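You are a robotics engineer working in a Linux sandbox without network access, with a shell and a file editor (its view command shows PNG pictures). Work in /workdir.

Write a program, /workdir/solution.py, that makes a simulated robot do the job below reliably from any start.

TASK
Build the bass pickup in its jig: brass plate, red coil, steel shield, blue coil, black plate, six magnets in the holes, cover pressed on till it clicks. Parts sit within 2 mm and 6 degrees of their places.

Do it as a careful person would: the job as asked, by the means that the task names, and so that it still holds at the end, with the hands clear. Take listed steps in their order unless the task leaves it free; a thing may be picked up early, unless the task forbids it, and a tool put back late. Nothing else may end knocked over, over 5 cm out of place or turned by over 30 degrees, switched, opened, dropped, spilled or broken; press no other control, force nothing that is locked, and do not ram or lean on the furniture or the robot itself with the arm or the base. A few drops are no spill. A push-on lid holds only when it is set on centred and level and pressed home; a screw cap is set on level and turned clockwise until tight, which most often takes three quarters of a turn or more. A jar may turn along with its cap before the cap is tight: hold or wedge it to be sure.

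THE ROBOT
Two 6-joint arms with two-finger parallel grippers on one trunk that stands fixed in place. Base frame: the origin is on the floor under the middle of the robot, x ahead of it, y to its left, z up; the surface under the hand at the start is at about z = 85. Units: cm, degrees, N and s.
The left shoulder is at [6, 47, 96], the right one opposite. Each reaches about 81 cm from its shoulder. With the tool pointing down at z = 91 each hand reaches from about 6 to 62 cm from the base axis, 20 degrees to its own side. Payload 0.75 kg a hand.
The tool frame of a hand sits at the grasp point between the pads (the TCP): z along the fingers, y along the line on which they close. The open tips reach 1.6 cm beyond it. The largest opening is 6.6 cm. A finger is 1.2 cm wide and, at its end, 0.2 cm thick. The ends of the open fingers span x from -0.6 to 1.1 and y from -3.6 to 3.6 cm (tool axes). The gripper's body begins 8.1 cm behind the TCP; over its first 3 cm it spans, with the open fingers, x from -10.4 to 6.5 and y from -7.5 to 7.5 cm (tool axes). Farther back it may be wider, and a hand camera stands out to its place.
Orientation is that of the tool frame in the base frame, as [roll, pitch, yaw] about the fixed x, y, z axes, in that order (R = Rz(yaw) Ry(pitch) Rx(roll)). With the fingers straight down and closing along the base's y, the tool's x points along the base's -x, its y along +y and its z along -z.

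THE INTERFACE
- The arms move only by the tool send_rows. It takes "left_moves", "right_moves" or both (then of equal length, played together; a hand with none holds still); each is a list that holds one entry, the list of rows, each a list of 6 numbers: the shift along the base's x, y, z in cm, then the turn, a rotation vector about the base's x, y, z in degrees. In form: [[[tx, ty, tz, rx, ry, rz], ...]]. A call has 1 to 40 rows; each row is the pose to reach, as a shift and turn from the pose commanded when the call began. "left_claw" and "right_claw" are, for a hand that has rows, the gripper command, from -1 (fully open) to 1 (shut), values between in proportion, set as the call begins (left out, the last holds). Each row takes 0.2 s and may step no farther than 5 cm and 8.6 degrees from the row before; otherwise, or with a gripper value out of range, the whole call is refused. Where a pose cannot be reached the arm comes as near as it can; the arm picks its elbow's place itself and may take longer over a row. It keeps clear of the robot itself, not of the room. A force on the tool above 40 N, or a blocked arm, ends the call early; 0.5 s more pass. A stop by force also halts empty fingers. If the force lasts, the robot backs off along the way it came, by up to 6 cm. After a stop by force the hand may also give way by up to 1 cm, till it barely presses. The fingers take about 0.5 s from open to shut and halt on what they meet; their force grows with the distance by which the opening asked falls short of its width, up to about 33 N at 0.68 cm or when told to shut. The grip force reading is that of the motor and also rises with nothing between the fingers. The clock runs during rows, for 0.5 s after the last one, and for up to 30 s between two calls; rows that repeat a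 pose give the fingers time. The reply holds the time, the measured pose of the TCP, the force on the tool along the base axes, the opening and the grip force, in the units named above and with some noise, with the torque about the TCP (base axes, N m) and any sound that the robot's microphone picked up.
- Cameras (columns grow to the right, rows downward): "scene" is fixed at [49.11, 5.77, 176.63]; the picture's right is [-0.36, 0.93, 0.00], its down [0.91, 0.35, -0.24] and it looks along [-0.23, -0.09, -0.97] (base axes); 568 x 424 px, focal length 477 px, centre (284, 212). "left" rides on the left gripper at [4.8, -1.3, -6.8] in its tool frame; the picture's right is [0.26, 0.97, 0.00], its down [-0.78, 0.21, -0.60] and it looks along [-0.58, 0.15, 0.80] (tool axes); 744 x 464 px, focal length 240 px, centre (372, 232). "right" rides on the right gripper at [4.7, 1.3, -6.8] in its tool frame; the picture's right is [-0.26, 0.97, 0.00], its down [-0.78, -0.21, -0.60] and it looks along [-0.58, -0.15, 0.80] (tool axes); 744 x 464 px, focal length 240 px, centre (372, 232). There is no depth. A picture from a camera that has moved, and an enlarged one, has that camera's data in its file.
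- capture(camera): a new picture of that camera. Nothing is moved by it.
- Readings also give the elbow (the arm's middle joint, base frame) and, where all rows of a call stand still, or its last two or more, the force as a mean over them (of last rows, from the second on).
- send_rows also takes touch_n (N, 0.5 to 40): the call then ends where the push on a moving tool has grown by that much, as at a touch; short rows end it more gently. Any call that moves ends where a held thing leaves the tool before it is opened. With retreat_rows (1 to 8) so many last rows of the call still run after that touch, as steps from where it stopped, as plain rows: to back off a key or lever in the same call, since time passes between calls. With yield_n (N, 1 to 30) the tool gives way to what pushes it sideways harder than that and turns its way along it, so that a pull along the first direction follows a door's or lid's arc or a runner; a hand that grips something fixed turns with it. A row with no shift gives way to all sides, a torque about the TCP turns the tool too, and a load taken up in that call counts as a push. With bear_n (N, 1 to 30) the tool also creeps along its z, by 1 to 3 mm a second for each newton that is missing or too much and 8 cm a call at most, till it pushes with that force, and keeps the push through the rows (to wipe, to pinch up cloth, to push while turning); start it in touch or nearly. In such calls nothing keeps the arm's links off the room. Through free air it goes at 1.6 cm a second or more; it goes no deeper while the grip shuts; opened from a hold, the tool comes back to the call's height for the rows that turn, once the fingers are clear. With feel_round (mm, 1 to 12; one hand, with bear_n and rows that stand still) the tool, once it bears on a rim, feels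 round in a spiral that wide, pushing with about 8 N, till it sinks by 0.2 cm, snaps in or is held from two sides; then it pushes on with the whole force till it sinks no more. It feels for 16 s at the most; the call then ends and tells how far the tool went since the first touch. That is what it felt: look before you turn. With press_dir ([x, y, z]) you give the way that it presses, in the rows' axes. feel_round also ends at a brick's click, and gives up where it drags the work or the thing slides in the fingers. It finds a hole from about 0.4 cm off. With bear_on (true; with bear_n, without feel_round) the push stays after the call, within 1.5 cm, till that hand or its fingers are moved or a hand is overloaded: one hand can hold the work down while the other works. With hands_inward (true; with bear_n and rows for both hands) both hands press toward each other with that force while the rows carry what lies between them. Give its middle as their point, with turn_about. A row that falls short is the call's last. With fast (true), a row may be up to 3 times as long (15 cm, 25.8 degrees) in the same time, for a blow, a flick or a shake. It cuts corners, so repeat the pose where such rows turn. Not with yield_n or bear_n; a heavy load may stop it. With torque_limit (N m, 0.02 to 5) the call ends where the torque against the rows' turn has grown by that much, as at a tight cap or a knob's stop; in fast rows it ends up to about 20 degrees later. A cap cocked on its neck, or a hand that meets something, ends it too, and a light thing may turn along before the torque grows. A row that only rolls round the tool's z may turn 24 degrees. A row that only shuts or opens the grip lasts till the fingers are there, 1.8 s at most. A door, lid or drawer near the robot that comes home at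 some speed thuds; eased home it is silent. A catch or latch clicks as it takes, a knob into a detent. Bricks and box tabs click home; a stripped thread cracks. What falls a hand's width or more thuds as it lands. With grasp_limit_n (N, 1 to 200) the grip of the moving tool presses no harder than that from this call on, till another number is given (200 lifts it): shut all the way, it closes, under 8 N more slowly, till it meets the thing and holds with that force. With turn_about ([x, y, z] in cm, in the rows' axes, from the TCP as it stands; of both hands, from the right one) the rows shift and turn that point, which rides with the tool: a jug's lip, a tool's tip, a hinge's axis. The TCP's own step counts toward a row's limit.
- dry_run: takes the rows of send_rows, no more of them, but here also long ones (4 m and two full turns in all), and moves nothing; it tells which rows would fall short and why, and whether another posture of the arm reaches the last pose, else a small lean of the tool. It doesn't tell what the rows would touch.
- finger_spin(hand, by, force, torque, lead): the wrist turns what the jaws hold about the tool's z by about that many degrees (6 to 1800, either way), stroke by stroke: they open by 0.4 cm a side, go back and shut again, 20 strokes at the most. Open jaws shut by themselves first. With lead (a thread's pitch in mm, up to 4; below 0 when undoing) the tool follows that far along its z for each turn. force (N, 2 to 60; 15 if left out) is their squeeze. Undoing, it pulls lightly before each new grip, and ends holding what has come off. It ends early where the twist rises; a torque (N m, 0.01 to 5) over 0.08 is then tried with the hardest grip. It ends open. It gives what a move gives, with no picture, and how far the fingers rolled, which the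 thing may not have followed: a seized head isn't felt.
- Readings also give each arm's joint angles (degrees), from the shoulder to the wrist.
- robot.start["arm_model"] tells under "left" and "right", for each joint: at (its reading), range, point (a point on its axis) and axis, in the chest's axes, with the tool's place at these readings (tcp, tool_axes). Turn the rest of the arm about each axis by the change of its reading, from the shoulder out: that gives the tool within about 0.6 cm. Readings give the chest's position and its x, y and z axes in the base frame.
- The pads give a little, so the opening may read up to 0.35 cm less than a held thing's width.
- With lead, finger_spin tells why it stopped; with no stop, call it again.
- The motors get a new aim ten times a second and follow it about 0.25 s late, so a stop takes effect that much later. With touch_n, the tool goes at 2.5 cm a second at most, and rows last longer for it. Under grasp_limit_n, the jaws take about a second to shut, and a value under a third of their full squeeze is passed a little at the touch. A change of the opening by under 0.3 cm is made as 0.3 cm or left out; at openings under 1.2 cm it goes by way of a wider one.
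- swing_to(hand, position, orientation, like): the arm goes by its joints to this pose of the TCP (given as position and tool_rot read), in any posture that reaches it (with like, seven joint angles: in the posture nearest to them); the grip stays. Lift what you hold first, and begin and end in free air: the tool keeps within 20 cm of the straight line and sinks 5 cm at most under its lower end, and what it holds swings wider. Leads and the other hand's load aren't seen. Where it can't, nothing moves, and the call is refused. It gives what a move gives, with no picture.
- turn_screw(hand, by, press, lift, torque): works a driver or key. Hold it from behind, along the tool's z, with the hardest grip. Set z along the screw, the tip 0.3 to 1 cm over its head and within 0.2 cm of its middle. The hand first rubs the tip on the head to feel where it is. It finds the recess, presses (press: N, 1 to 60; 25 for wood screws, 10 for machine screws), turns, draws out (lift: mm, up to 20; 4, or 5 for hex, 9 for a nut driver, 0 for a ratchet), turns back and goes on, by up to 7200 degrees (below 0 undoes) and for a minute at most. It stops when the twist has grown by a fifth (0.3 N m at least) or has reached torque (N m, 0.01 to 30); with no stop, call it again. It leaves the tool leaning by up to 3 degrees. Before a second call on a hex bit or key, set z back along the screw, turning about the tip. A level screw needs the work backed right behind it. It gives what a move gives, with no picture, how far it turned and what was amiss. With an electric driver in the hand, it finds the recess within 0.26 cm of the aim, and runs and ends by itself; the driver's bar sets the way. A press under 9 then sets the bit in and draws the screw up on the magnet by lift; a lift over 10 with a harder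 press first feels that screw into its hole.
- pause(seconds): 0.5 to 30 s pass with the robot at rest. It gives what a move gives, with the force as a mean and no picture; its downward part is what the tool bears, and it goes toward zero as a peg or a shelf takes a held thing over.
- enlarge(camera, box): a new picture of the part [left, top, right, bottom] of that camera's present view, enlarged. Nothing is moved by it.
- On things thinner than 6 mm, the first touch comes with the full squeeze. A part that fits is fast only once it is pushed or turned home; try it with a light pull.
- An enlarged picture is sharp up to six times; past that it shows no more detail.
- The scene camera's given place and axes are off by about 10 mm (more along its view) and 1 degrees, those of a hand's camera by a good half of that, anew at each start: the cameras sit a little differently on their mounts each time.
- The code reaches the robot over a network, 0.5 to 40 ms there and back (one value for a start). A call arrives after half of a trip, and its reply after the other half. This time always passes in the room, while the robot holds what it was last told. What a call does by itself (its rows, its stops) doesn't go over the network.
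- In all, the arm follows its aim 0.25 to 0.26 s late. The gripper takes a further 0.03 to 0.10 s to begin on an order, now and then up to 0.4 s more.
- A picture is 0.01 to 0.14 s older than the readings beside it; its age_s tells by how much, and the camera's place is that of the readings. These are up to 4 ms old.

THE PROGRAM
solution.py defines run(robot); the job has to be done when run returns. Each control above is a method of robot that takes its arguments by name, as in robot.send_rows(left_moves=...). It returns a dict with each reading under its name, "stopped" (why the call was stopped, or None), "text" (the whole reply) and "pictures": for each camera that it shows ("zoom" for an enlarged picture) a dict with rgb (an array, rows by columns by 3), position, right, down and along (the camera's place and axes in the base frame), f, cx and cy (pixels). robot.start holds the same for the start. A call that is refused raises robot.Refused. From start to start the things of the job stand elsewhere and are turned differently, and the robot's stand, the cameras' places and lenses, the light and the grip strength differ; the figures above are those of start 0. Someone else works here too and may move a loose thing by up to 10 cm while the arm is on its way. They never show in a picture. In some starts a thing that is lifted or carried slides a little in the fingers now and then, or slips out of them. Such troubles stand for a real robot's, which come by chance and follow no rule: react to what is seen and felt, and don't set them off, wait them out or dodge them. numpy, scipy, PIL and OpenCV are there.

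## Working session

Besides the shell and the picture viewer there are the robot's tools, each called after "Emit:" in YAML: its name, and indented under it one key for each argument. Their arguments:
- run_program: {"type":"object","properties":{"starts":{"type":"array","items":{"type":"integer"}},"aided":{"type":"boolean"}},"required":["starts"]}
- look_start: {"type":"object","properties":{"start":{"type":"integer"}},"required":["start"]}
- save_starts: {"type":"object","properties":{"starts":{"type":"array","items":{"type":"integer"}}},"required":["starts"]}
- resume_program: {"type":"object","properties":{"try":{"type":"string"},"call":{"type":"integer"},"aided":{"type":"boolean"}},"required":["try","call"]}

Start 0 reads:
time: 0.0
left_position: [27.9, 7.99, 106.34]
left_tool_rot: [179.4, -0.2, 180.0]
left_force: [0.0, 0.6, -0.4]
left_torque: [-0.05, 0.01, -0.02]
left_opening: 6.61
left_grasp_force: 0.1
left_joint angles: [60.7, 18.5, 0.0, 64.3, -0.1, 97.8, 60.7]
left_elbow: [13.4, 33.82, 122.59]
right_position: [26.47, -11.78, 111.48]
right_tool_rot: [-179.7, -0.4, -180.0]
right_force: [0.4, 0.1, -0.2]
right_torque: [-0.06, 0.0, 0.0]
right_opening: 6.61
right_grasp_force: 0.2
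right_joint angles: [59.7, 11.5, 0.0, 64.5, 0.2, 104.5, 59.7]
right_elbow: [11.88, -36.79, 124.19]
chest position: [0.0, 0.02, 96.0]
chest axes: [[1.0, -0.0002, 0.0], [0.0002, 1.0, 0.0], [0.0, 0.0, 1.0]]
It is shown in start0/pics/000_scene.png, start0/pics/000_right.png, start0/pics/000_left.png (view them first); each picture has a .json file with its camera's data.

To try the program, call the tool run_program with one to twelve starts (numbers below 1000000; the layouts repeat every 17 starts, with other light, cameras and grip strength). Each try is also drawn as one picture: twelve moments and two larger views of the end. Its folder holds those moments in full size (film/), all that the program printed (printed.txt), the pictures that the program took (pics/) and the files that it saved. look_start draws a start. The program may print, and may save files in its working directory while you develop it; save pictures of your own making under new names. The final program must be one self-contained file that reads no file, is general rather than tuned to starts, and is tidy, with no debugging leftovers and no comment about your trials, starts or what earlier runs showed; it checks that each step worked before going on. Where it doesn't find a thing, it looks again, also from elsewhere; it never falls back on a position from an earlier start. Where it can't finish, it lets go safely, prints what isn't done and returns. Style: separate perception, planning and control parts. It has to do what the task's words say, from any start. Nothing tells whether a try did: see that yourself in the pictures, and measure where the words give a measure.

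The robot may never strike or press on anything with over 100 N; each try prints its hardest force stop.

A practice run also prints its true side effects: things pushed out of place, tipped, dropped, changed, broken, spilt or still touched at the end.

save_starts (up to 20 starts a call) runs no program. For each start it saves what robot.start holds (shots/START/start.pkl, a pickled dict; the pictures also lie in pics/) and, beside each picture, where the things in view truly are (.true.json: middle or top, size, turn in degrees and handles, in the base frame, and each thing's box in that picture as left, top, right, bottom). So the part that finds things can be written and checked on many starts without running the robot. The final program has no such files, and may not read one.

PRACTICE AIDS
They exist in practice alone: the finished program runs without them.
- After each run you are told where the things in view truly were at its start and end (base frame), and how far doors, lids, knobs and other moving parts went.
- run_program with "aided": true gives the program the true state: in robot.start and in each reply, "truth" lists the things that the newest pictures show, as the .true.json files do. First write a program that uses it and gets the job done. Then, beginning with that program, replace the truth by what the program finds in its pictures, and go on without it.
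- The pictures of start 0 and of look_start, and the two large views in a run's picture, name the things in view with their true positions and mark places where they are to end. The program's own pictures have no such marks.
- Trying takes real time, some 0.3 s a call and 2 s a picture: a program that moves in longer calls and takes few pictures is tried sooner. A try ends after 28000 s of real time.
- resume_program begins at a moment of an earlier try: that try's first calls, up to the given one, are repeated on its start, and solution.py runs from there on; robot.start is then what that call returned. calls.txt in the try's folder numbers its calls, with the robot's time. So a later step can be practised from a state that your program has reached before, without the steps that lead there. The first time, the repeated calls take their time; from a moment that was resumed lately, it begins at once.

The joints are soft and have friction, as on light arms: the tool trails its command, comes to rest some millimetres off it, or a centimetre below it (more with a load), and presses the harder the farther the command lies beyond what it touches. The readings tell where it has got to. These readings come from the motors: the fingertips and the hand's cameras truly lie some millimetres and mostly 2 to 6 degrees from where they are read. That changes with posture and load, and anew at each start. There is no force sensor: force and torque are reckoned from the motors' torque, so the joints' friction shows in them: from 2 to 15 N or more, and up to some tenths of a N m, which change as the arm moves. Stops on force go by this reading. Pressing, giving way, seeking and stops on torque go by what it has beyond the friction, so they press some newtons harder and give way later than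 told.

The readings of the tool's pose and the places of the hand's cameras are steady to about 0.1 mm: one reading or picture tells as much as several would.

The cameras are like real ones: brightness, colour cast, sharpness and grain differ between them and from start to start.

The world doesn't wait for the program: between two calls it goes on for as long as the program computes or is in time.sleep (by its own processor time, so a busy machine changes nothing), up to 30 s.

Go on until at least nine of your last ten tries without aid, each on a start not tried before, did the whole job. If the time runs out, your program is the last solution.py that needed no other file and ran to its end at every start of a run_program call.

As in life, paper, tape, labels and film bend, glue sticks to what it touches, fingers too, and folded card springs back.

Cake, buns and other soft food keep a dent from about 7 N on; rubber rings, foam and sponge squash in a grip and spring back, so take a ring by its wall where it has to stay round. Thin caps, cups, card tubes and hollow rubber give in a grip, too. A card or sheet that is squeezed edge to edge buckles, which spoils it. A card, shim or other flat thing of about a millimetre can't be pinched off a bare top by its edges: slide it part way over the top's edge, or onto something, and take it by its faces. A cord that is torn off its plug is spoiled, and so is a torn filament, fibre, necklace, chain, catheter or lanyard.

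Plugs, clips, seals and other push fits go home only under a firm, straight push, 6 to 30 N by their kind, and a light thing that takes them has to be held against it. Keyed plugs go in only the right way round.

```bash
cd /workdir && ls -laR . | head -50 && cat start0/pics/*.json; nproc; free -g; python3 -V
```

```text
.:
total 16
drwxr-xr-x  4 agent agent 4096 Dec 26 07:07 .
drwxr-xr-x 22 root  root  4096 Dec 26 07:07 ..
drwxr-xr-x  2 agent agent 4096 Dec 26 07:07 pics
drwxr-xr-x  3 agent agent 4096 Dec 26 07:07 start0

./pics:
total 8
drwxr-xr-x 2 agent agent 4096 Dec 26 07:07 .
drwxr-xr-x 4 agent agent 4096 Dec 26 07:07 ..

./start0:
total 12
drwxr-xr-x 3 agent agent 4096 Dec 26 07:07 .
drwxr-xr-x 4 agent agent 4096 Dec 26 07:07 ..
drwxr-xr-x 2 agent agent 4096 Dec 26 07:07 pics

./start0/pics:
total 1260
drwxr-xr-x 2 agent agent   4096 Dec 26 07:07 .
drwxr-xr-x 3 agent agent   4096 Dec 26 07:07 ..
-rw-r--r-- 1 agent agent    193 Jan  1  1970 000_left.json
-rw-r--r-- 1 agent agent 430766 Jan  1  1970 000_left.png
-rw-r--r-- 1 agent agent    195 Jan  1  1970 000_right.json
-rw-r--r-- 1 agent agent 436105 Jan  1  1970 000_right.png
-rw-r--r-- 1 agent agent    191 Jan  1  1970 000_scene.json
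-rw-r--r-- 1 agent agent 396255 Jan  1  1970 000_scene.png
{"position": [23.21, 6.8, 113.17], "right": [-0.2567, 0.9665, 0.0115], "down": [0.7776, 0.1994, 0.5964], "along": [0.5741, 0.162, -0.8026], "f": 239.7, "cx": 372.0, "cy": 232.0, "age_s": 0.097}{"position": [21.68, -10.4, 118.3], "right": [0.2556, 0.9668, -0.0069], "down": [0.7801, -0.202, 0.5922], "along": [0.571, -0.1567, -0.8058], "f": 239.7, "cx": 372.0, "cy": 232.0, "age_s": 0.075}{"position": [49.11, 5.77, 176.63], "right": [-0.3574, 0.934, 0.0], "down": [0.906, 0.3467, -0.2429], "along": [-0.2269, -0.0868, -0.97], "f": 477.2, "cx": 284.0, "cy": 212.0, "age_s": 0.097}2
               total        used        free      shared  buff/cache   available
Mem:               3           0           3           0           0           3
Swap:              0           0           0
Python 3.13.15
```

View /workdir/start0/pics/000_scene.png

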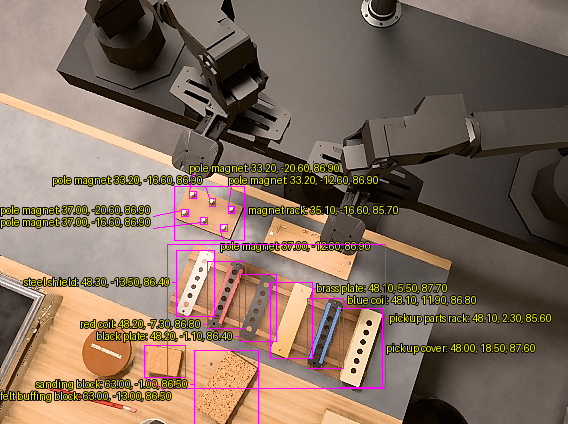

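View /workdir/start0/pics/000_right.png

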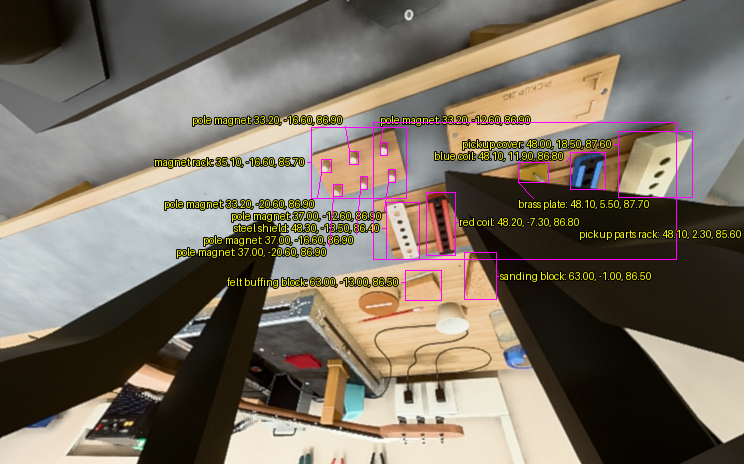

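View /workdir/start0/pics/000_left.png

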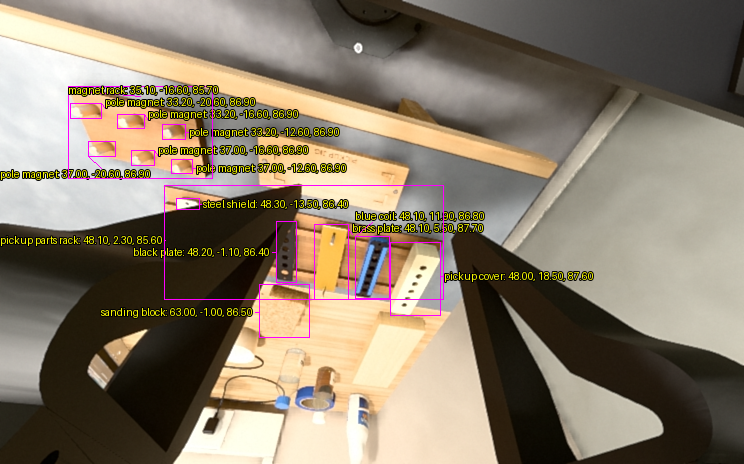

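Emit:
save_starts:
  starts: [0,1,2,3,4,5,6,7,8,9,10,11,12,13,14,15,16]

```text
shots/0: start.pkl, pics/000_scene.true.json, pics/000_right.true.json, pics/000_left.true.json
shots/1: start.pkl, pics/000_scene.true.json, pics/000_right.true.json, pics/000_left.true.json
shots/2: start.pkl, pics/000_scene.true.json, pics/000_right.true.json, pics/000_left.true.json
shots/3: start.pkl, pics/000_scene.true.json, pics/000_right.true.json, pics/000_left.true.json
shots/4: start.pkl, pics/000_scene.true.json, pics/000_right.true.json, pics/000_left.true.json
shots/5: start.pkl, pics/000_scene.true.json, pics/000_right.true.json, pics/000_left.true.json
shots/6: start.pkl, pics/000_scene.true.json, pics/000_right.true.json, pics/000_left.true.json
shots/7: start.pkl, pics/000_scene.true.json, pics/000_right.true.json, pics/000_left.true.json
shots/8: start.pkl, pics/000_scene.true.json, pics/000_right.true.json, pics/000_left.true.json
shots/9: start.pkl, pics/000_scene.true.json, pics/000_right.true.json, pics/000_left.true.json
shots/10: start.pkl, pics/000_scene.true.json, pics/000_right.true.json, pics/000_left.true.json
shots/11: start.pkl, pics/000_scene.true.json, pics/000_right.true.json, pics/000_left.true.json
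shots/12: start.pkl, pics/000_scene.true.json, pics/000_right.true.json, pics/000_left.true.json
shots/13: start.pkl, pics/000_scene.true.json, pics/000_right.true.json, pics/000_left.true.json
shots/14: start.pkl, pics/000_scene.true.json, pics/000_right.true.json, pics/000_left.true.json
shots/15: start.pkl, pics/000_scene.true.json, pics/000_right.true.json, pics/000_left.true.json
shots/16: start.pkl, pics/000_scene.true.json, pics/000_right.true.json, pics/000_left.true.json
```

```bash
cd /workdir && ls shots/0 shots/0/pics && cat shots/0/pics/000_scene.true.json && python3 -c "
import pickle
d=pickle.load(open('shots/0/start.pkl','rb'))
for k,v in d.items():
    if k=='pictures':
        for c,p in v.items():
            print(c,{a:(b if a!='rgb' else b.shape) for a,b in p.items()})
    else: print(k,':',v)
"; pip list 2>/dev/null; which gcc g++ cc clang
```

```text
shots/0:
pics
start.pkl

shots/0/pics:
000_left.json
000_left.png
000_left.true.json
000_right.json
000_right.png
000_right.true.json
000_scene.json
000_scene.png
000_scene.true.json
{"time_s": 0.0, "things": [{"name": "brass plate", "centre": [48.1, 5.5, 87.7], "size": [13.2, 3.4, 2.9], "yaw": 1.0, "tilt": 0, "foot_top_z": [86.3, 89.2], "box": [270, 282, 312, 358]}, {"name": "red coil", "centre": [48.2, -7.3, 86.8], "size": [12.2, 2.7, 1.0], "yaw": 1.0, "tilt": 0, "foot_top_z": [86.3, 87.3], "box": [207, 261, 245, 328]}, {"name": "steel shield", "centre": [48.3, -13.5, 86.4], "size": [12.2, 2.7, 0.2], "yaw": 1.0, "tilt": 0, "foot_top_z": [86.3, 86.5], "box": [176, 250, 214, 316]}, {"name": "blue coil", "centre": [48.1, 11.9, 86.8], "size": [12.2, 2.7, 1.0], "yaw": 1.0, "tilt": 0, "foot_top_z": [86.3, 87.3], "box": [307, 298, 343, 368]}, {"name": "black plate", "centre": [48.2, -1.1, 86.4], "size": [12.2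, 2.7, 0.2], "yaw": 1.0, "tilt": 0, "foot_top_z": [86.3, 86.5], "box": [239, 274, 276, 341]}, {"name": "pole magnet", "centre": [33.2, -12.6, 86.9], "size": [1.0, 1.0, 2.8], "yaw": -90.0, "tilt": 0, "foot_top_z": [85.5, 88.3], "box": [228, 206, 234, 213]}, {"name": "pole magnet", "centre": [33.2, -16.6, 86.9], "size": [1.0, 1.0, 2.8], "yaw": -90.0, "tilt": 0, "foot_top_z": [85.5, 88.3], "box": [209, 198, 215, 206]}, {"name": "pole magnet", "centre": [33.2, -20.6, 86.9], "size": [1.0, 1.0, 2.8], "yaw": -90.0, "tilt": 0, "foot_top_z": [85.5, 88.3], "box": [189, 191, 196, 198]}, {"name": "pole magnet", "centre": [37.0, -12.6, 86.9], "size": [1.0, 1.0, 2.8], "yaw": -90.0, "tilt": 0, "foot_top_z": [85.5, 88.3], "box": [220, 224, 227, 231]}, {"name": "pole magnet", "centre": [37.0, -16.6, 86.9], "size": [1.0, 1.0, 2.8], "yaw": -90.0, "tilt": 0, "foot_top_z": [85.5, 88.3], "box": [200, 217, 207, 224]}, {"name": "pole magnet", "centre": [37.0, -20.6, 86.9], "size": [1.0, 1.0, 2.8], "yaw": -90.0, "tilt": 0, "foot_top_z": [85.5, 88.3], "box": [181, 209, 188, 216]}, {"name": "pickup cover", "centre": [48.0, 18.5, 87.6], "size": [13.0, 3.4, 2.7], "yaw": 1.0, "tilt": 0, "foot_top_z": [86.3, 89.0], "box": [339, 308, 382, 387]}, {"name": "magnet rack", "centre": [35.1, -16.6, 85.7], "size": [11.6, 6.8, 1.4], "yaw": -90.0, "tilt": 0, "foot_top_z": [85.0, 86.4], "box": [174, 186, 244, 240]}, {"name": "pickup parts rack", "centre": [48.1, 2.3, 85.6], "size": [38.0, 13.6, 1.3], "yaw": -89.0, "tilt": 0, "foot_top_z": [85.0, 86.3], "box": [167, 244, 385, 388]}, {"name": "sanding block", "centre": [63.0, -1.0, 86.5], "size": [11.0, 6.2, 3.0], "yaw": -10.0, "tilt": 0, "foot_top_z": [85.0, 88.0], "box": [194, 350, 258, 424]}, {"name": "felt buffing block", "centre": [63.0, -13.0, 86.5], "size":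 [6.0, 4.5, 3.0], "yaw": -78.0, "tilt": 0, "foot_top_z": [85.0, 88.0], "box": [144, 345, 185, 377]}]}stopped : None
text : time: 0.0
left_position: [27.9, 7.99, 106.34]
left_tool_rot: [179.4, -0.2, 180.0]
left_force: [0.0, 0.6, -0.4]
left_torque: [-0.05, 0.01, -0.02]
left_opening: 6.61
left_grasp_force: 0.1
left_joint angles: [60.7, 18.5, 0.0, 64.3, -0.1, 97.8, 60.7]
left_elbow: [13.4, 33.82, 122.59]
right_position: [26.47, -11.78, 111.48]
right_tool_rot: [-179.7, -0.4, -180.0]
right_force: [0.4, 0.1, -0.2]
right_torque: [-0.06, 0.0, 0.0]
right_opening: 6.61
right_grasp_force: 0.2
right_joint angles: [59.7, 11.5, 0.0, 64.5, 0.2, 104.5, 59.7]
right_elbow: [11.88, -36.79, 124.19]
chest position: [0.0, 0.02, 96.0]
chest axes: [[1.0, -0.0002, 0.0], [0.0002, 1.0, 0.0], [0.0, 0.0, 1.0]]
time : 0.0
left_position : [27.9, 7.99, 106.34]
left_tool_rot : [179.4, -0.2, 180.0]
left_force : [0.0, 0.6, -0.4]
left_torque : [-0.05, 0.01, -0.02]
left_opening : 6.61
left_grasp_force : 0.1
left_joint angles : [60.7, 18.5, 0.0, 64.3, -0.1, 97.8, 60.7]
left_elbow : [13.4, 33.82, 122.59]
right_position : [26.47, -11.78, 111.48]
right_tool_rot : [-179.7, -0.4, -180.0]
right_force : [0.4, 0.1, -0.2]
right_torque : [-0.06, 0.0, 0.0]
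right_opening : 6.61
right_grasp_force : 0.2
right_joint angles : [59.7, 11.5, 0.0, 64.5, 0.2, 104.5, 59.7]
right_elbow : [11.88, -36.79, 124.19]
chest position : [0.0, 0.02, 96.0]
chest axes : [[1.0, -0.0002, 0.0], [0.0002, 1.0, 0.0], [0.0, 0.0, 1.0]]
scene {'position': array([ 49.11,   5.77, 176.63]), 'right': array([-0.3574,  0.934 ,  0.    ]), 'down': array([ 0.906 ,  0.3467, -0.2429]), 'along': array([-0.2269, -0.0868, -0.97  ]), 'f': 477.2, 'cx': 284.0, 'cy': 212.0, 'age_s': 0.097, 'rgb': (424, 568, 3)}
right {'position': array([ 21.68, -10.4 , 118.3 ]), 'right': array([ 0.2556,  0.9668, -0.0069]), 'down': array([ 0.7801, -0.202 ,  0.5922]), 'along': array([ 0.571 , -0.1567, -0.8058]), 'f': 239.7, 'cx': 372.0, 'cy': 232.0, 'age_s': 0.075, 'rgb': (464, 744, 3)}
left {'position': array([ 23.21,   6.8 , 113.17]), 'right': array([-0.2567,  0.9665,  0.0115]), 'down': array([0.7776, 0.1994, 0.5964]), 'along': array([ 0.5741,  0.162 , -0.8026]), 'f': 239.7, 'cx': 372.0, 'cy': 232.0, 'age_s': 0.097, 'rgb': (464, 744, 3)}
arm_model : {'left': {'at': [60.73, 18.51, 0.0, 64.28, -0.08, 97.83, 60.7], 'range': [[-175.0, 175.0], [-104.0, 70.0], [0.0, 0.0], [2.0, 178.0], [-175.0, 175.0], [-105.0, 126.0], [-175.0, 175.0]], 'point': [[6.0, 47.0, -4.81], [6.0, 47.0, 0.0], [6.0, 47.0, 0.0], [13.42, 33.77, 26.56], [23.12, 16.46, 29.07], [27.97, 7.8, 30.32], [27.93, 7.91, 19.85]], 'axis': [[0.0, 0.0, -1.0], [0.8723, 0.4889, 0.0], [0.0, 0.0, 0.0], [0.8723, 0.4889, 0.0], [-0.4851, 0.8654, -0.1255], [0.8722, 0.4891, 0.0014], [0.0041, -0.0101, 0.9999]], 'slides': [False, False, False, False, False, False, False], 'tcp': [27.89, 8.01, 10.35], 'tool_axes': [[-1.0, -0.0005, 0.0033], [-0.0005, 0.9999, 0.0101], [-0.0033, 0.0101, -0.9999]]}, 'right': {'at': [59.72, 11.5, 0.0, 64.53, 0.24, 104.49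, 59.72], 'range': [[-175.0, 175.0], [-104.0, 70.0], [0.0, 0.0], [2.0, 178.0], [-175.0, 175.0], [-105.0, 126.0], [-175.0, 175.0]], 'point': [[6.0, -47.0, -4.81], [6.0, -47.0, 0.0], [6.0, -47.0, 0.0], [11.96, -36.8, 28.21], [21.74, -20.04, 33.04], [26.64, -11.66, 35.46], [26.55, -11.72, 24.98]], 'axis': [[0.0, 0.0, 1.0], [-0.8636, 0.5042, 0.0], [0.0, 0.0, 0.0], [-0.8636, 0.5042, 0.0], [0.4893, 0.838, 0.2415], [-0.8641, 0.5033, 0.004], [-0.008, -0.0057, -1.0]], 'slides': [False, False, False, False, False, False, False], 'tcp': [26.48, -11.77, 15.48], 'tool_axes': [[-1.0, -0.0002, 0.0072], [-0.0002, 1.0, -0.0057], [-0.0072, -0.0057, -1.0]]}}which: no gcc in (/usr/local/sbin:/usr/local/bin:/usr/sbin:/usr/bin:/sbin:/bin)
which: no g++ in (/usr/local/sbin:/usr/local/bin:/usr/sbin:/usr/bin:/sbin:/bin)
which: no cc in (/usr/local/sbin:/usr/local/bin:/usr/sbin:/usr/bin:/sbin:/bin)
which: no clang in (/usr/local/sbin:/usr/local/bin:/usr/sbin:/usr/bin:/sbin:/bin)
```

```bash
cd /workdir && mkdir -p dev && python3 -c "
from PIL import Image
ims=[Image.open(f'shots/{i}/pics/000_scene.png').convert('RGB') for i in range(17)]
for k in range(2):
    W=Image.new('RGB',(568*3,424*3))
    for j,im in enumerate(ims[k*9:k*9+9]):
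        W.paste(im,((j%3)*568,(j//3)*424))
    W.save(f'dev/sheet{k}.png')
"
```

```text
(no output)
```

View /workdir/dev/sheet0.png

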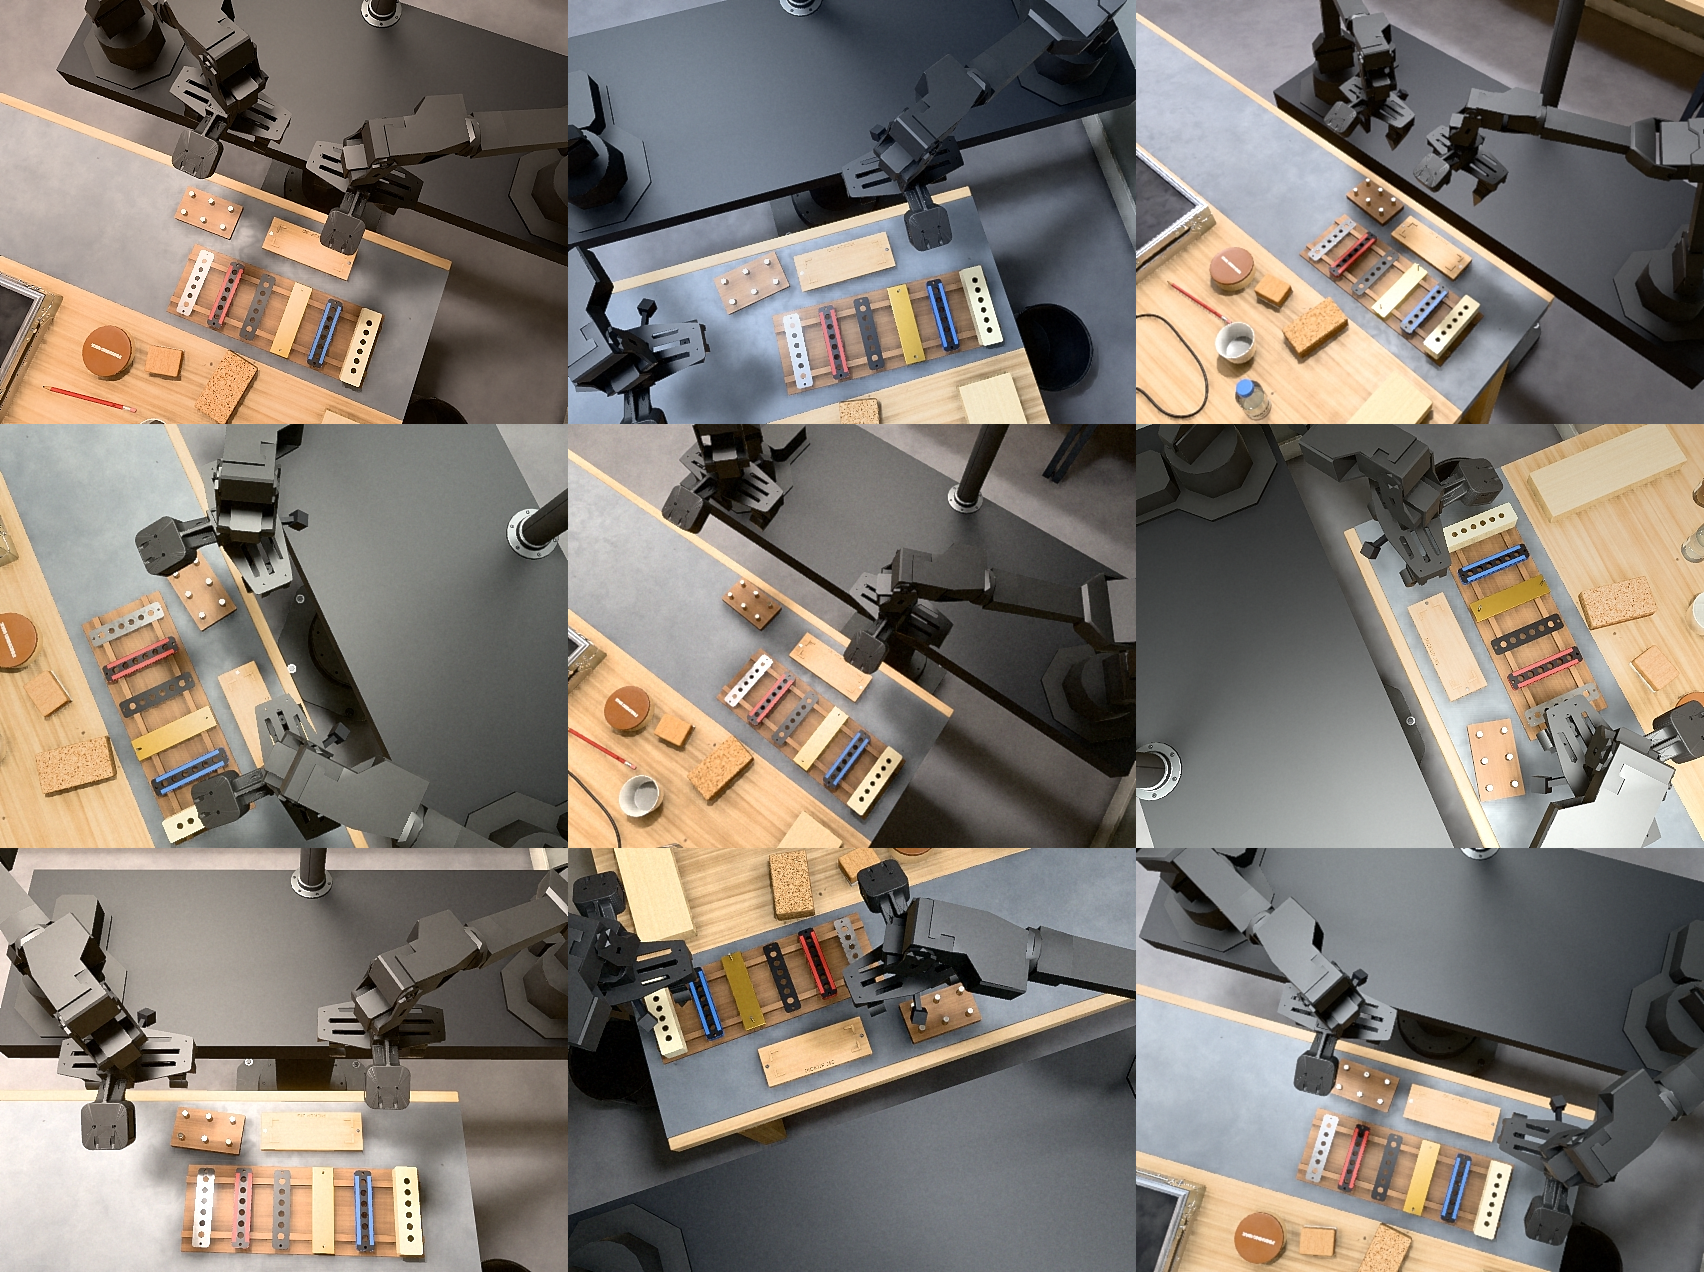

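View /workdir/dev/sheet1.png

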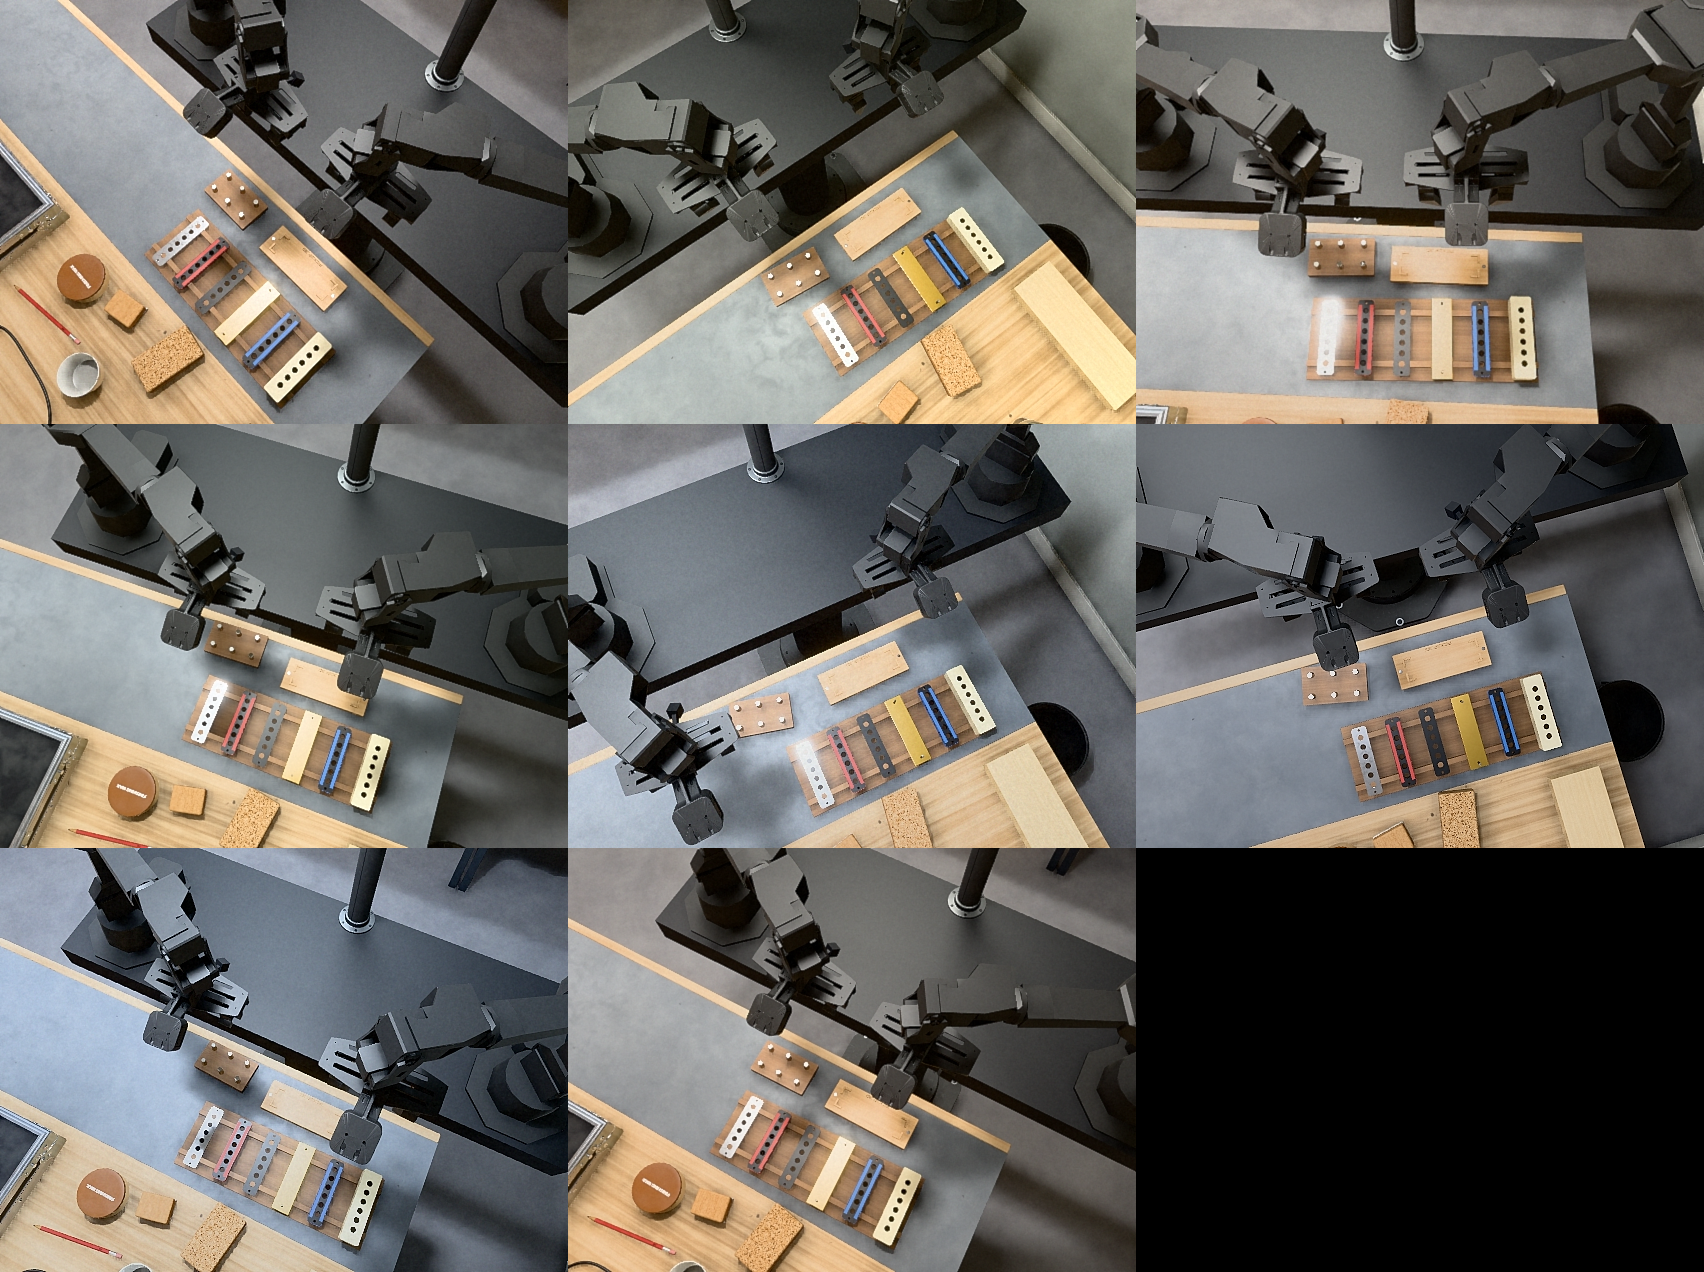

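```bash
cd /workdir && python3 -c "
import json,pickle,numpy,scipy,cv2,PIL
print(numpy.__version__,scipy.__version__,cv2.__version__,PIL.__version__)
for i in range(17):
    T={}
    for c in ['scene','left','right']:
        for t in json.load(open(f'shots/{i}/pics/000_{c}.true.json'))['things']:
            T[(t['name'],tuple(t['centre']))]=t
    d=pickle.load(open(f'shots/{i}/start.pkl','rb'))
    print('==',i,d['left_position'],d['right_position'],d['pictures']['scene']['position'],d['pictures']['scene']['f'],d['pictures']['left']['f'], d['chest position'])
    print('  '+'; '.join(f\"{t['name'].replace('pickup ','')} {t['centre']} {t['yaw']:.0f}\" for t in T.values() if t['name'] not in ('pole magnet','sanding block','felt buffing block')), sum(t['name']=='pole magnet' for t in T.values()))
    if i<3: print('   ',[(t['name'],t['size']) for t in T.values()])
"
```

```text
2.3.5 1.16.1 4.12.0 12.3.0
== 0 [27.9, 7.99, 106.34] [26.47, -11.78, 111.48] [ 49.11   5.77 176.63] 477.2 239.7 [0.0, 0.02, 96.0]
  brass plate [48.1, 5.5, 87.7] 1; red coil [48.2, -7.3, 86.8] 1; steel shield [48.3, -13.5, 86.4] 1; blue coil [48.1, 11.9, 86.8] 1; black plate [48.2, -1.1, 86.4] 1; cover [48.0, 18.5, 87.6] 1; magnet rack [35.1, -16.6, 85.7] -90; parts rack [48.1, 2.3, 85.6] -89 6
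    [('brass plate', [13.2, 3.4, 2.9]), ('red coil', [12.2, 2.7, 1.0]), ('steel shield', [12.2, 2.7, 0.2]), ('blue coil', [12.2, 2.7, 1.0]), ('black plate', [12.2, 2.7, 0.2]), ('pole magnet', [1.0, 1.0, 2.8]), ('pole magnet', [1.0, 1.0, 2.8]), ('pole magnet', [1.0, 1.0, 2.8]), ('pole magnet', [1.0, 1.0, 2.8]), ('pole magnet', [1.0, 1.0, 2.8]), ('pole magnet', [1.0, 1.0, 2.8]), ('pickup cover', [13.0, 3.4, 2.7]), ('magnet rack', [11.6, 6.8, 1.4]), ('pickup parts rack', [38.0, 13.6, 1.3]), ('sanding block', [11.0, 6.2, 3.0]), ('felt buffing block', [6.0, 4.5, 3.0])]
== 1 [28.89, 3.19, 106.3] [42.95, -32.8, 106.5] [ 46.85  -9.39 179.71] 530.9 239.7 [-0.01, 0.01, 95.99]
  brass plate [47.8, 1.3, 87.7] -2; red coil [47.4, -11.5, 86.8] -2; steel shield [47.2, -17.7, 86.4] -2; blue coil [48.1, 7.7, 86.8] -2; black plate [47.6, -5.3, 86.4] -2; cover [48.3, 14.3, 87.6] -2; magnet rack [33.8, -22.6, 85.7] -80; wax tin lid [65.0, -33.0, 87.9] -90; parts rack [47.7, -1.9, 85.6] -92; wax tin [65.0, -33.0, 86.4] -90 6
    [('brass plate', [13.2, 3.4, 2.9]), ('red coil', [12.2, 2.7, 1.0]), ('steel shield', [12.2, 2.7, 0.2]), ('blue coil', [12.2, 2.7, 1.0]), ('black plate', [12.2, 2.7, 0.2]), ('pole magnet', [1.0, 1.0, 2.8]), ('pole magnet', [1.0, 1.0, 2.8]), ('pole magnet', [1.0, 1.0, 2.8]), ('pole magnet', [1.0, 1.0, 2.8]), ('pole magnet', [1.0, 1.0, 2.8]), ('pole magnet', [1.0, 1.0, 2.8]), ('pickup cover', [13.0, 3.4, 2.7]), ('magnet rack', [11.6, 6.8, 1.4]), ('wax tin lid', [9.0, 8.7, 0.6]), ('pickup parts rack', [38.0, 13.6, 1.3]), ('wax tin', [8.4, 8.2, 2.8])]
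== 2 [27.39, 9.58, 106.39] [26.66, -11.39, 106.42] [ 81.25  45.96 188.14] 582.5 239.7 [-0.02, 0.01, 96.0]
  brass plate [41.7, 6.0, 87.7] 0; red coil [41.7, -6.8, 86.8] 0; steel shield [41.7, -13.0, 86.4] 0; blue coil [41.6, 12.4, 86.8] 0; black plate [41.7, -0.6, 86.4] 0; cover [41.6, 19.0, 87.6] 0; magnet rack [28.3, -13.3, 85.7] -93; parts rack [41.7, 2.8, 85.6] -90 6
    [('brass plate', [13.2, 3.4, 2.9]), ('red coil', [12.2, 2.7, 1.0]), ('steel shield', [12.2, 2.7, 0.2]), ('blue coil', [12.2, 2.7, 1.0]), ('black plate', [12.2, 2.7, 0.2]), ('pole magnet', [1.0, 1.0, 2.8]), ('pole magnet', [1.0, 1.0, 2.8]), ('pole magnet', [1.0, 1.0, 2.8]), ('pole magnet', [1.0, 1.0, 2.8]), ('pole magnet', [1.0, 1.0, 2.8]), ('pole magnet', [1.0, 1.0, 2.8]), ('pickup cover', [13.0, 3.4, 2.7]), ('magnet rack', [11.6, 6.8, 1.4]), ('pickup parts rack', [38.0, 13.6, 1.3]), ('felt buffing block', [6.0, 4.5, 3.0]), ('sanding block', [11.0, 6.2, 3.0])]
== 3 [31.82, 15.65, 106.41] [27.17, -10.27, 110.98] [ 31.75   9.99 178.8 ] 580.1 239.7 [-0.01, 0.0, 96.0]
  brass plate [47.4, 5.8, 87.7] 1; red coil [47.6, -7.0, 86.8] 1; steel shield [47.6, -13.2, 86.4] 1; blue coil [47.4, 12.2, 86.8] 1; black plate [47.5, -0.8, 86.4] 1; cover [47.3, 18.8, 87.6] 1; magnet rack [34.7, -13.6, 85.7] -81; parts rack [47.5, 2.6, 85.6] -89 6
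== 4 [27.99, 7.65, 108.55] [28.56, -21.01, 115.34] [ 55.15  15.3  175.35] 444.5 239.7 [0.02, 0.01, 96.01]
  brass plate [47.5, 6.2, 87.7] -2; red coil [47.0, -6.5, 86.8] -2; steel shield [46.8, -12.7, 86.4] -2; blue coil [47.7, 12.6, 86.8] -2; black plate [47.2, -0.3, 86.4] -2; cover [48.0, 19.2, 87.6] -2; magnet rack [33.1, -23.6, 85.7] -94; parts rack [47.4, 3.1, 85.6] -92 6
== 5 [27.77, 8.3, 106.34] [32.93, -25.82, 110.7] [ 16.63 -19.67 177.18] 582.5 239.7 [0.0, 0.01, 96.0]
  brass plate [42.4, 1.9, 87.7] -1; red coil [42.2, -10.9, 86.8] -1; steel shield [42.1, -17.1, 86.4] -1; blue coil [42.5, 8.3, 86.8] -1; black plate [42.3, -4.7, 86.4] -1; cover [42.6, 14.9, 87.6] -1; magnet rack [28.9, -20.4, 85.7] -105; parts rack [42.3, -1.3, 85.6] -91; wax tin lid [60.0, -28.0, 87.9] -90 6
== 6 [28.47, 5.79, 106.33] [34.8, -23.21, 108.83] [ 59.01  -5.54 173.53] 517.3 239.7 [-0.0, 0.0, 95.98]
  brass plate [47.4, 0.6, 87.7] -1; red coil [47.1, -12.2, 86.8] -1; steel shield [47.0, -18.4, 86.4] -1; blue coil [47.5, 7.0, 86.8] -1; black plate [47.2, -6.0, 86.4] -1; cover [47.6, 13.6, 87.6] -1; magnet rack [34.5, -18.5, 85.7] -97; parts rack [47.3, -2.6, 85.6] -91; wax tin lid [65.0, -28.0, 87.9] -90 6
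== 7 [36.85, 26.5, 106.45] [28.57, -4.9, 106.31] [  7.78   9.67 178.47] 582.5 239.7 [0.01, 0.0, 95.99]
  brass plate [42.8, 16.9, 87.7] 2; red coil [43.2, 4.1, 86.8] 2; steel shield [43.5, -2.1, 86.4] 2; blue coil [42.6, 23.3, 86.8] 2; black plate [43.0, 10.3, 86.4] 2; cover [42.4, 29.9, 87.6] 2; magnet rack [29.4, -12.0, 85.7] -89; parts rack [42.9, 13.7, 85.6] -88 6
== 8 [36.08, 21.21, 106.46] [27.09, -10.39, 106.47] [ 39.48   4.31 179.73] 504.1 239.7 [0.02, -0.0, 96.01]
  brass plate [47.4, 6.8, 87.7] 0; red coil [47.3, -6.0, 86.8] 0; steel shield [47.3, -12.2, 86.4] 0; blue coil [47.4, 13.2, 86.8] 0; black plate [47.3, 0.2, 86.4] 0; cover [47.5, 19.8, 87.6] 0; magnet rack [34.1, -8.1, 85.7] -94; parts rack [47.4, 3.6, 85.6] -90 6
== 9 [26.29, 12.34, 109.52] [28.08, -7.36, 110.45] [ 53.32  23.66 173.63] 474.0 239.7 [-0.02, 0.01, 96.01]
  brass plate [47.8, 8.0, 87.7] -1; red coil [47.6, -4.8, 86.8] -1; steel shield [47.5, -11.0, 86.4] -1; blue coil [47.9, 14.4, 86.8] -1; black plate [47.7, 1.4, 86.4] -1; cover [48.0, 21.0, 87.6] -1; magnet rack [34.0, -10.2, 85.7] -91; parts rack [47.7, 4.8, 85.6] -91 6
== 10 [28.22, 6.94, 110.02] [29.44, -19.74, 113.32] [ 56.78 -19.98 174.77] 466.2 239.7 [-0.02, -0.0, 96.0]
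  brass plate [53.0, -1.3, 87.7] -3; red coil [52.4, -14.1, 86.8] -3; steel shield [52.1, -20.3, 86.4] -3; blue coil [53.3, 5.1, 86.8] -3; black plate [52.7, -7.9, 86.4] -3; cover [53.6, 11.7, 87.6] -3; magnet rack [38.7, -20.2, 85.7] -96; parts rack [52.8, -4.5, 85.6] -93 6
== 11 [26.51, 11.75, 109.24] [27.68, -8.55, 109.11] [ 55.01   6.8  174.35] 521.9 239.7 [-0.01, -0.0, 96.01]
  brass plate [42.2, 9.7, 87.7] 2; red coil [42.6, -3.1, 86.8] 2; steel shield [42.8, -9.3, 86.4] 2; blue coil [42.0, 16.1, 86.8] 2; black plate [42.4, 3.1, 86.4] 2; cover [41.8, 22.7, 87.6] 2; magnet rack [28.7, -8.4, 85.7] -87; parts rack [42.3, 6.5, 85.6] -88 6
== 12 [26.3, 12.38, 110.31] [26.78, -11.08, 106.42] [ 49.5    9.56 175.41] 463.8 239.7 [-0.0, 0.0, 95.99]
  brass plate [42.1, 8.4, 87.7] -1; red coil [41.9, -4.4, 86.8] -1; steel shield [41.8, -10.6, 86.4] -1; blue coil [42.1, 14.8, 86.8] -1; black plate [42.0, 1.8, 86.4] -1; cover [42.2, 21.4, 87.6] -1; magnet rack [27.3, -10.9, 85.7] -88; parts rack [42.0, 5.2, 85.6] -91; wax tin lid [60.0, -18.0, 87.9] -90 6
== 13 [27.89, 8.07, 106.35] [40.46, -30.85, 106.52] [ 54.89 -13.64 177.12] 484.3 239.7 [-0.01, 0.02, 95.99]
  brass plate [48.3, 1.6, 87.7] 0; red coil [48.2, -11.2, 86.8] 0; steel shield [48.2, -17.4, 86.4] 0; blue coil [48.3, 8.0, 86.8] 0; black plate [48.3, -5.0, 86.4] 0; cover [48.3, 14.6, 87.6] 0; magnet rack [33.9, -22.4, 85.7] -104; parts rack [48.3, -1.6, 85.6] -90; wax tin lid [65.0, -28.0, 87.9] -90; wax tin [65.0, -28.0, 86.4] -90 6
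== 14 [27.03, 10.51, 106.42] [26.84, -10.99, 106.48] [ 41.49  -2.19 179.3 ] 522.5 239.7 [0.0, 0.01, 96.0]
  brass plate [53.2, 5.2, 87.7] 0; red coil [53.2, -7.6, 86.8] 0; steel shield [53.2, -13.8, 86.4] 0; blue coil [53.2, 11.6, 86.8] 0; black plate [53.2, -1.4, 86.4] 0; cover [53.2, 18.2, 87.6] 0; magnet rack [38.5, -15.8, 85.7] -101; parts rack [53.2, 2.0, 85.6] -90 6
== 15 [30.79, 17.6, 112.74] [26.93, -10.78, 106.4] [ 53.83  15.93 173.29] 448.4 239.7 [0.0, 0.0, 96.0]
  brass plate [42.3, 12.4, 87.7] 2; red coil [42.6, -0.4, 86.8] 2; steel shield [42.8, -6.6, 86.4] 2; blue coil [42.1, 18.8, 86.8] 2; black plate [42.5, 5.8, 86.4] 2; cover [41.9, 25.4, 87.6] 2; magnet rack [27.8, -9.8, 85.7] -94; parts rack [42.4, 9.2, 85.6] -88; wax tin lid [60.0, -18.0, 87.9] -90 6
== 16 [28.06, 7.39, 106.36] [26.91, -10.85, 106.44] [ 55.62  10.44 175.34] 487.6 239.7 [0.0, 0.01, 96.0]
  brass plate [47.9, 2.8, 87.7] 2; red coil [48.3, -10.0, 86.8] 2; steel shield [48.5, -16.2, 86.4] 2; blue coil [47.7, 9.2, 86.8] 2; black plate [48.1, -3.8, 86.4] 2; cover [47.5, 15.8, 87.6] 2; magnet rack [34.5, -15.3, 85.7] -89; parts rack [48.0, -0.4, 85.6] -88 6
```

```bash
cd /workdir && cat > solution.py <<'EOF'
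import numpy as np, json
from scipy.spatial.transform import Rotation as Rot

def rot(rpy): return Rot.from_euler('xyz', rpy, degrees=True)

class Arm:
    def __init__(s, robot, side):
        s.robot, s.side = robot, side
        s.p = np.array(robot.start[side+'_position'], float)
        s.R = rot(robot.start[side+'_tool_rot'])
    def go(s, p, R=None, claw=None, step=3.0, **kw):
        R = s.R if R is None else R
        d = np.array(p, float)-s.p
        rv = (R*s.R.inv()).as_rotvec(degrees=True)
        n = max(1, int(np.ceil(max(np.linalg.norm(d)/step, np.linalg.norm(rv)/8))))
        rows = [list(map(float, np.r_[d, rv]*(i+1)/n)) for i in range(n)]
        rows += [rows[-1]]*2
        a = {s.side+'_moves': [rows]}
        if claw is not None: a[s.side+'_claw'] = claw
        r = s.robot.send_rows(**a, **kw)
        s.p, s.R = np.array(p, float), R
        print(s.side, 'cmd', np.round(p,2), np.round(R.as_euler('xyz',degrees=True),1), '->', r[s.side+'_position'], r[s.side+'_tool_rot'], r[s.side+'_force'], r['stopped'], list(r['pictures']), r['time'])
        return r

def down(yaw): return Rot.from_euler('z', yaw, degrees=True)*rot([180,0,180])

def run(robot):
    print(robot.start.keys())
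    L, R = Arm(robot,'left'), Arm(robot,'right')
    r = L.go([30,32,110], down(0))
    print(r['text'])
    R.go([30,-35,110], down(0))
    r = robot.capture(camera='scene'); print(r['text'], r.keys())
    for box in ([255,205,375,295],[165,175,260,245],[165,240,285,345],[265,275,395,395]):
        r = robot.enlarge(camera='scene', box=box)
        z = r['pictures']['zoom']; print({k:(v.shape if k=='rgb' else v) for k,v in z.items()})
    print(r['text'])
    L.go([36,3,98], down(0))
    L.go([36,3,93], down(0))
    robot.capture(camera='left')
    robot.enlarge(camera='left', box=[200,60,560,300])
    L.go([36,3,93], down(-90))
    robot.capture(camera='left')
    robot.enlarge(camera='left', box=[200,60,560,300])
    L.go([48,6,96], down(0))
    robot.capture(camera='left')
    robot.enlarge(camera='left', box=[200,60,560,300])
    L.go([48,15,96], down(0))
    robot.capture(camera='left')
    robot.enlarge(camera='left', box=[200,60,560,300])
    L.go([30,32,110], down(0))
    R.go([48,-10,98], down(0))
    R.go([48,-10,92], down(0))
    robot.capture(camera='right')
    robot.enlarge(camera='right', box=[200,60,560,300])
    R.go([35,-16.6,93], down(0))
    robot.capture(camera='right')
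    robot.enlarge(camera='right', box=[200,60,560,300])
EOF
```

```text
(no output)
```

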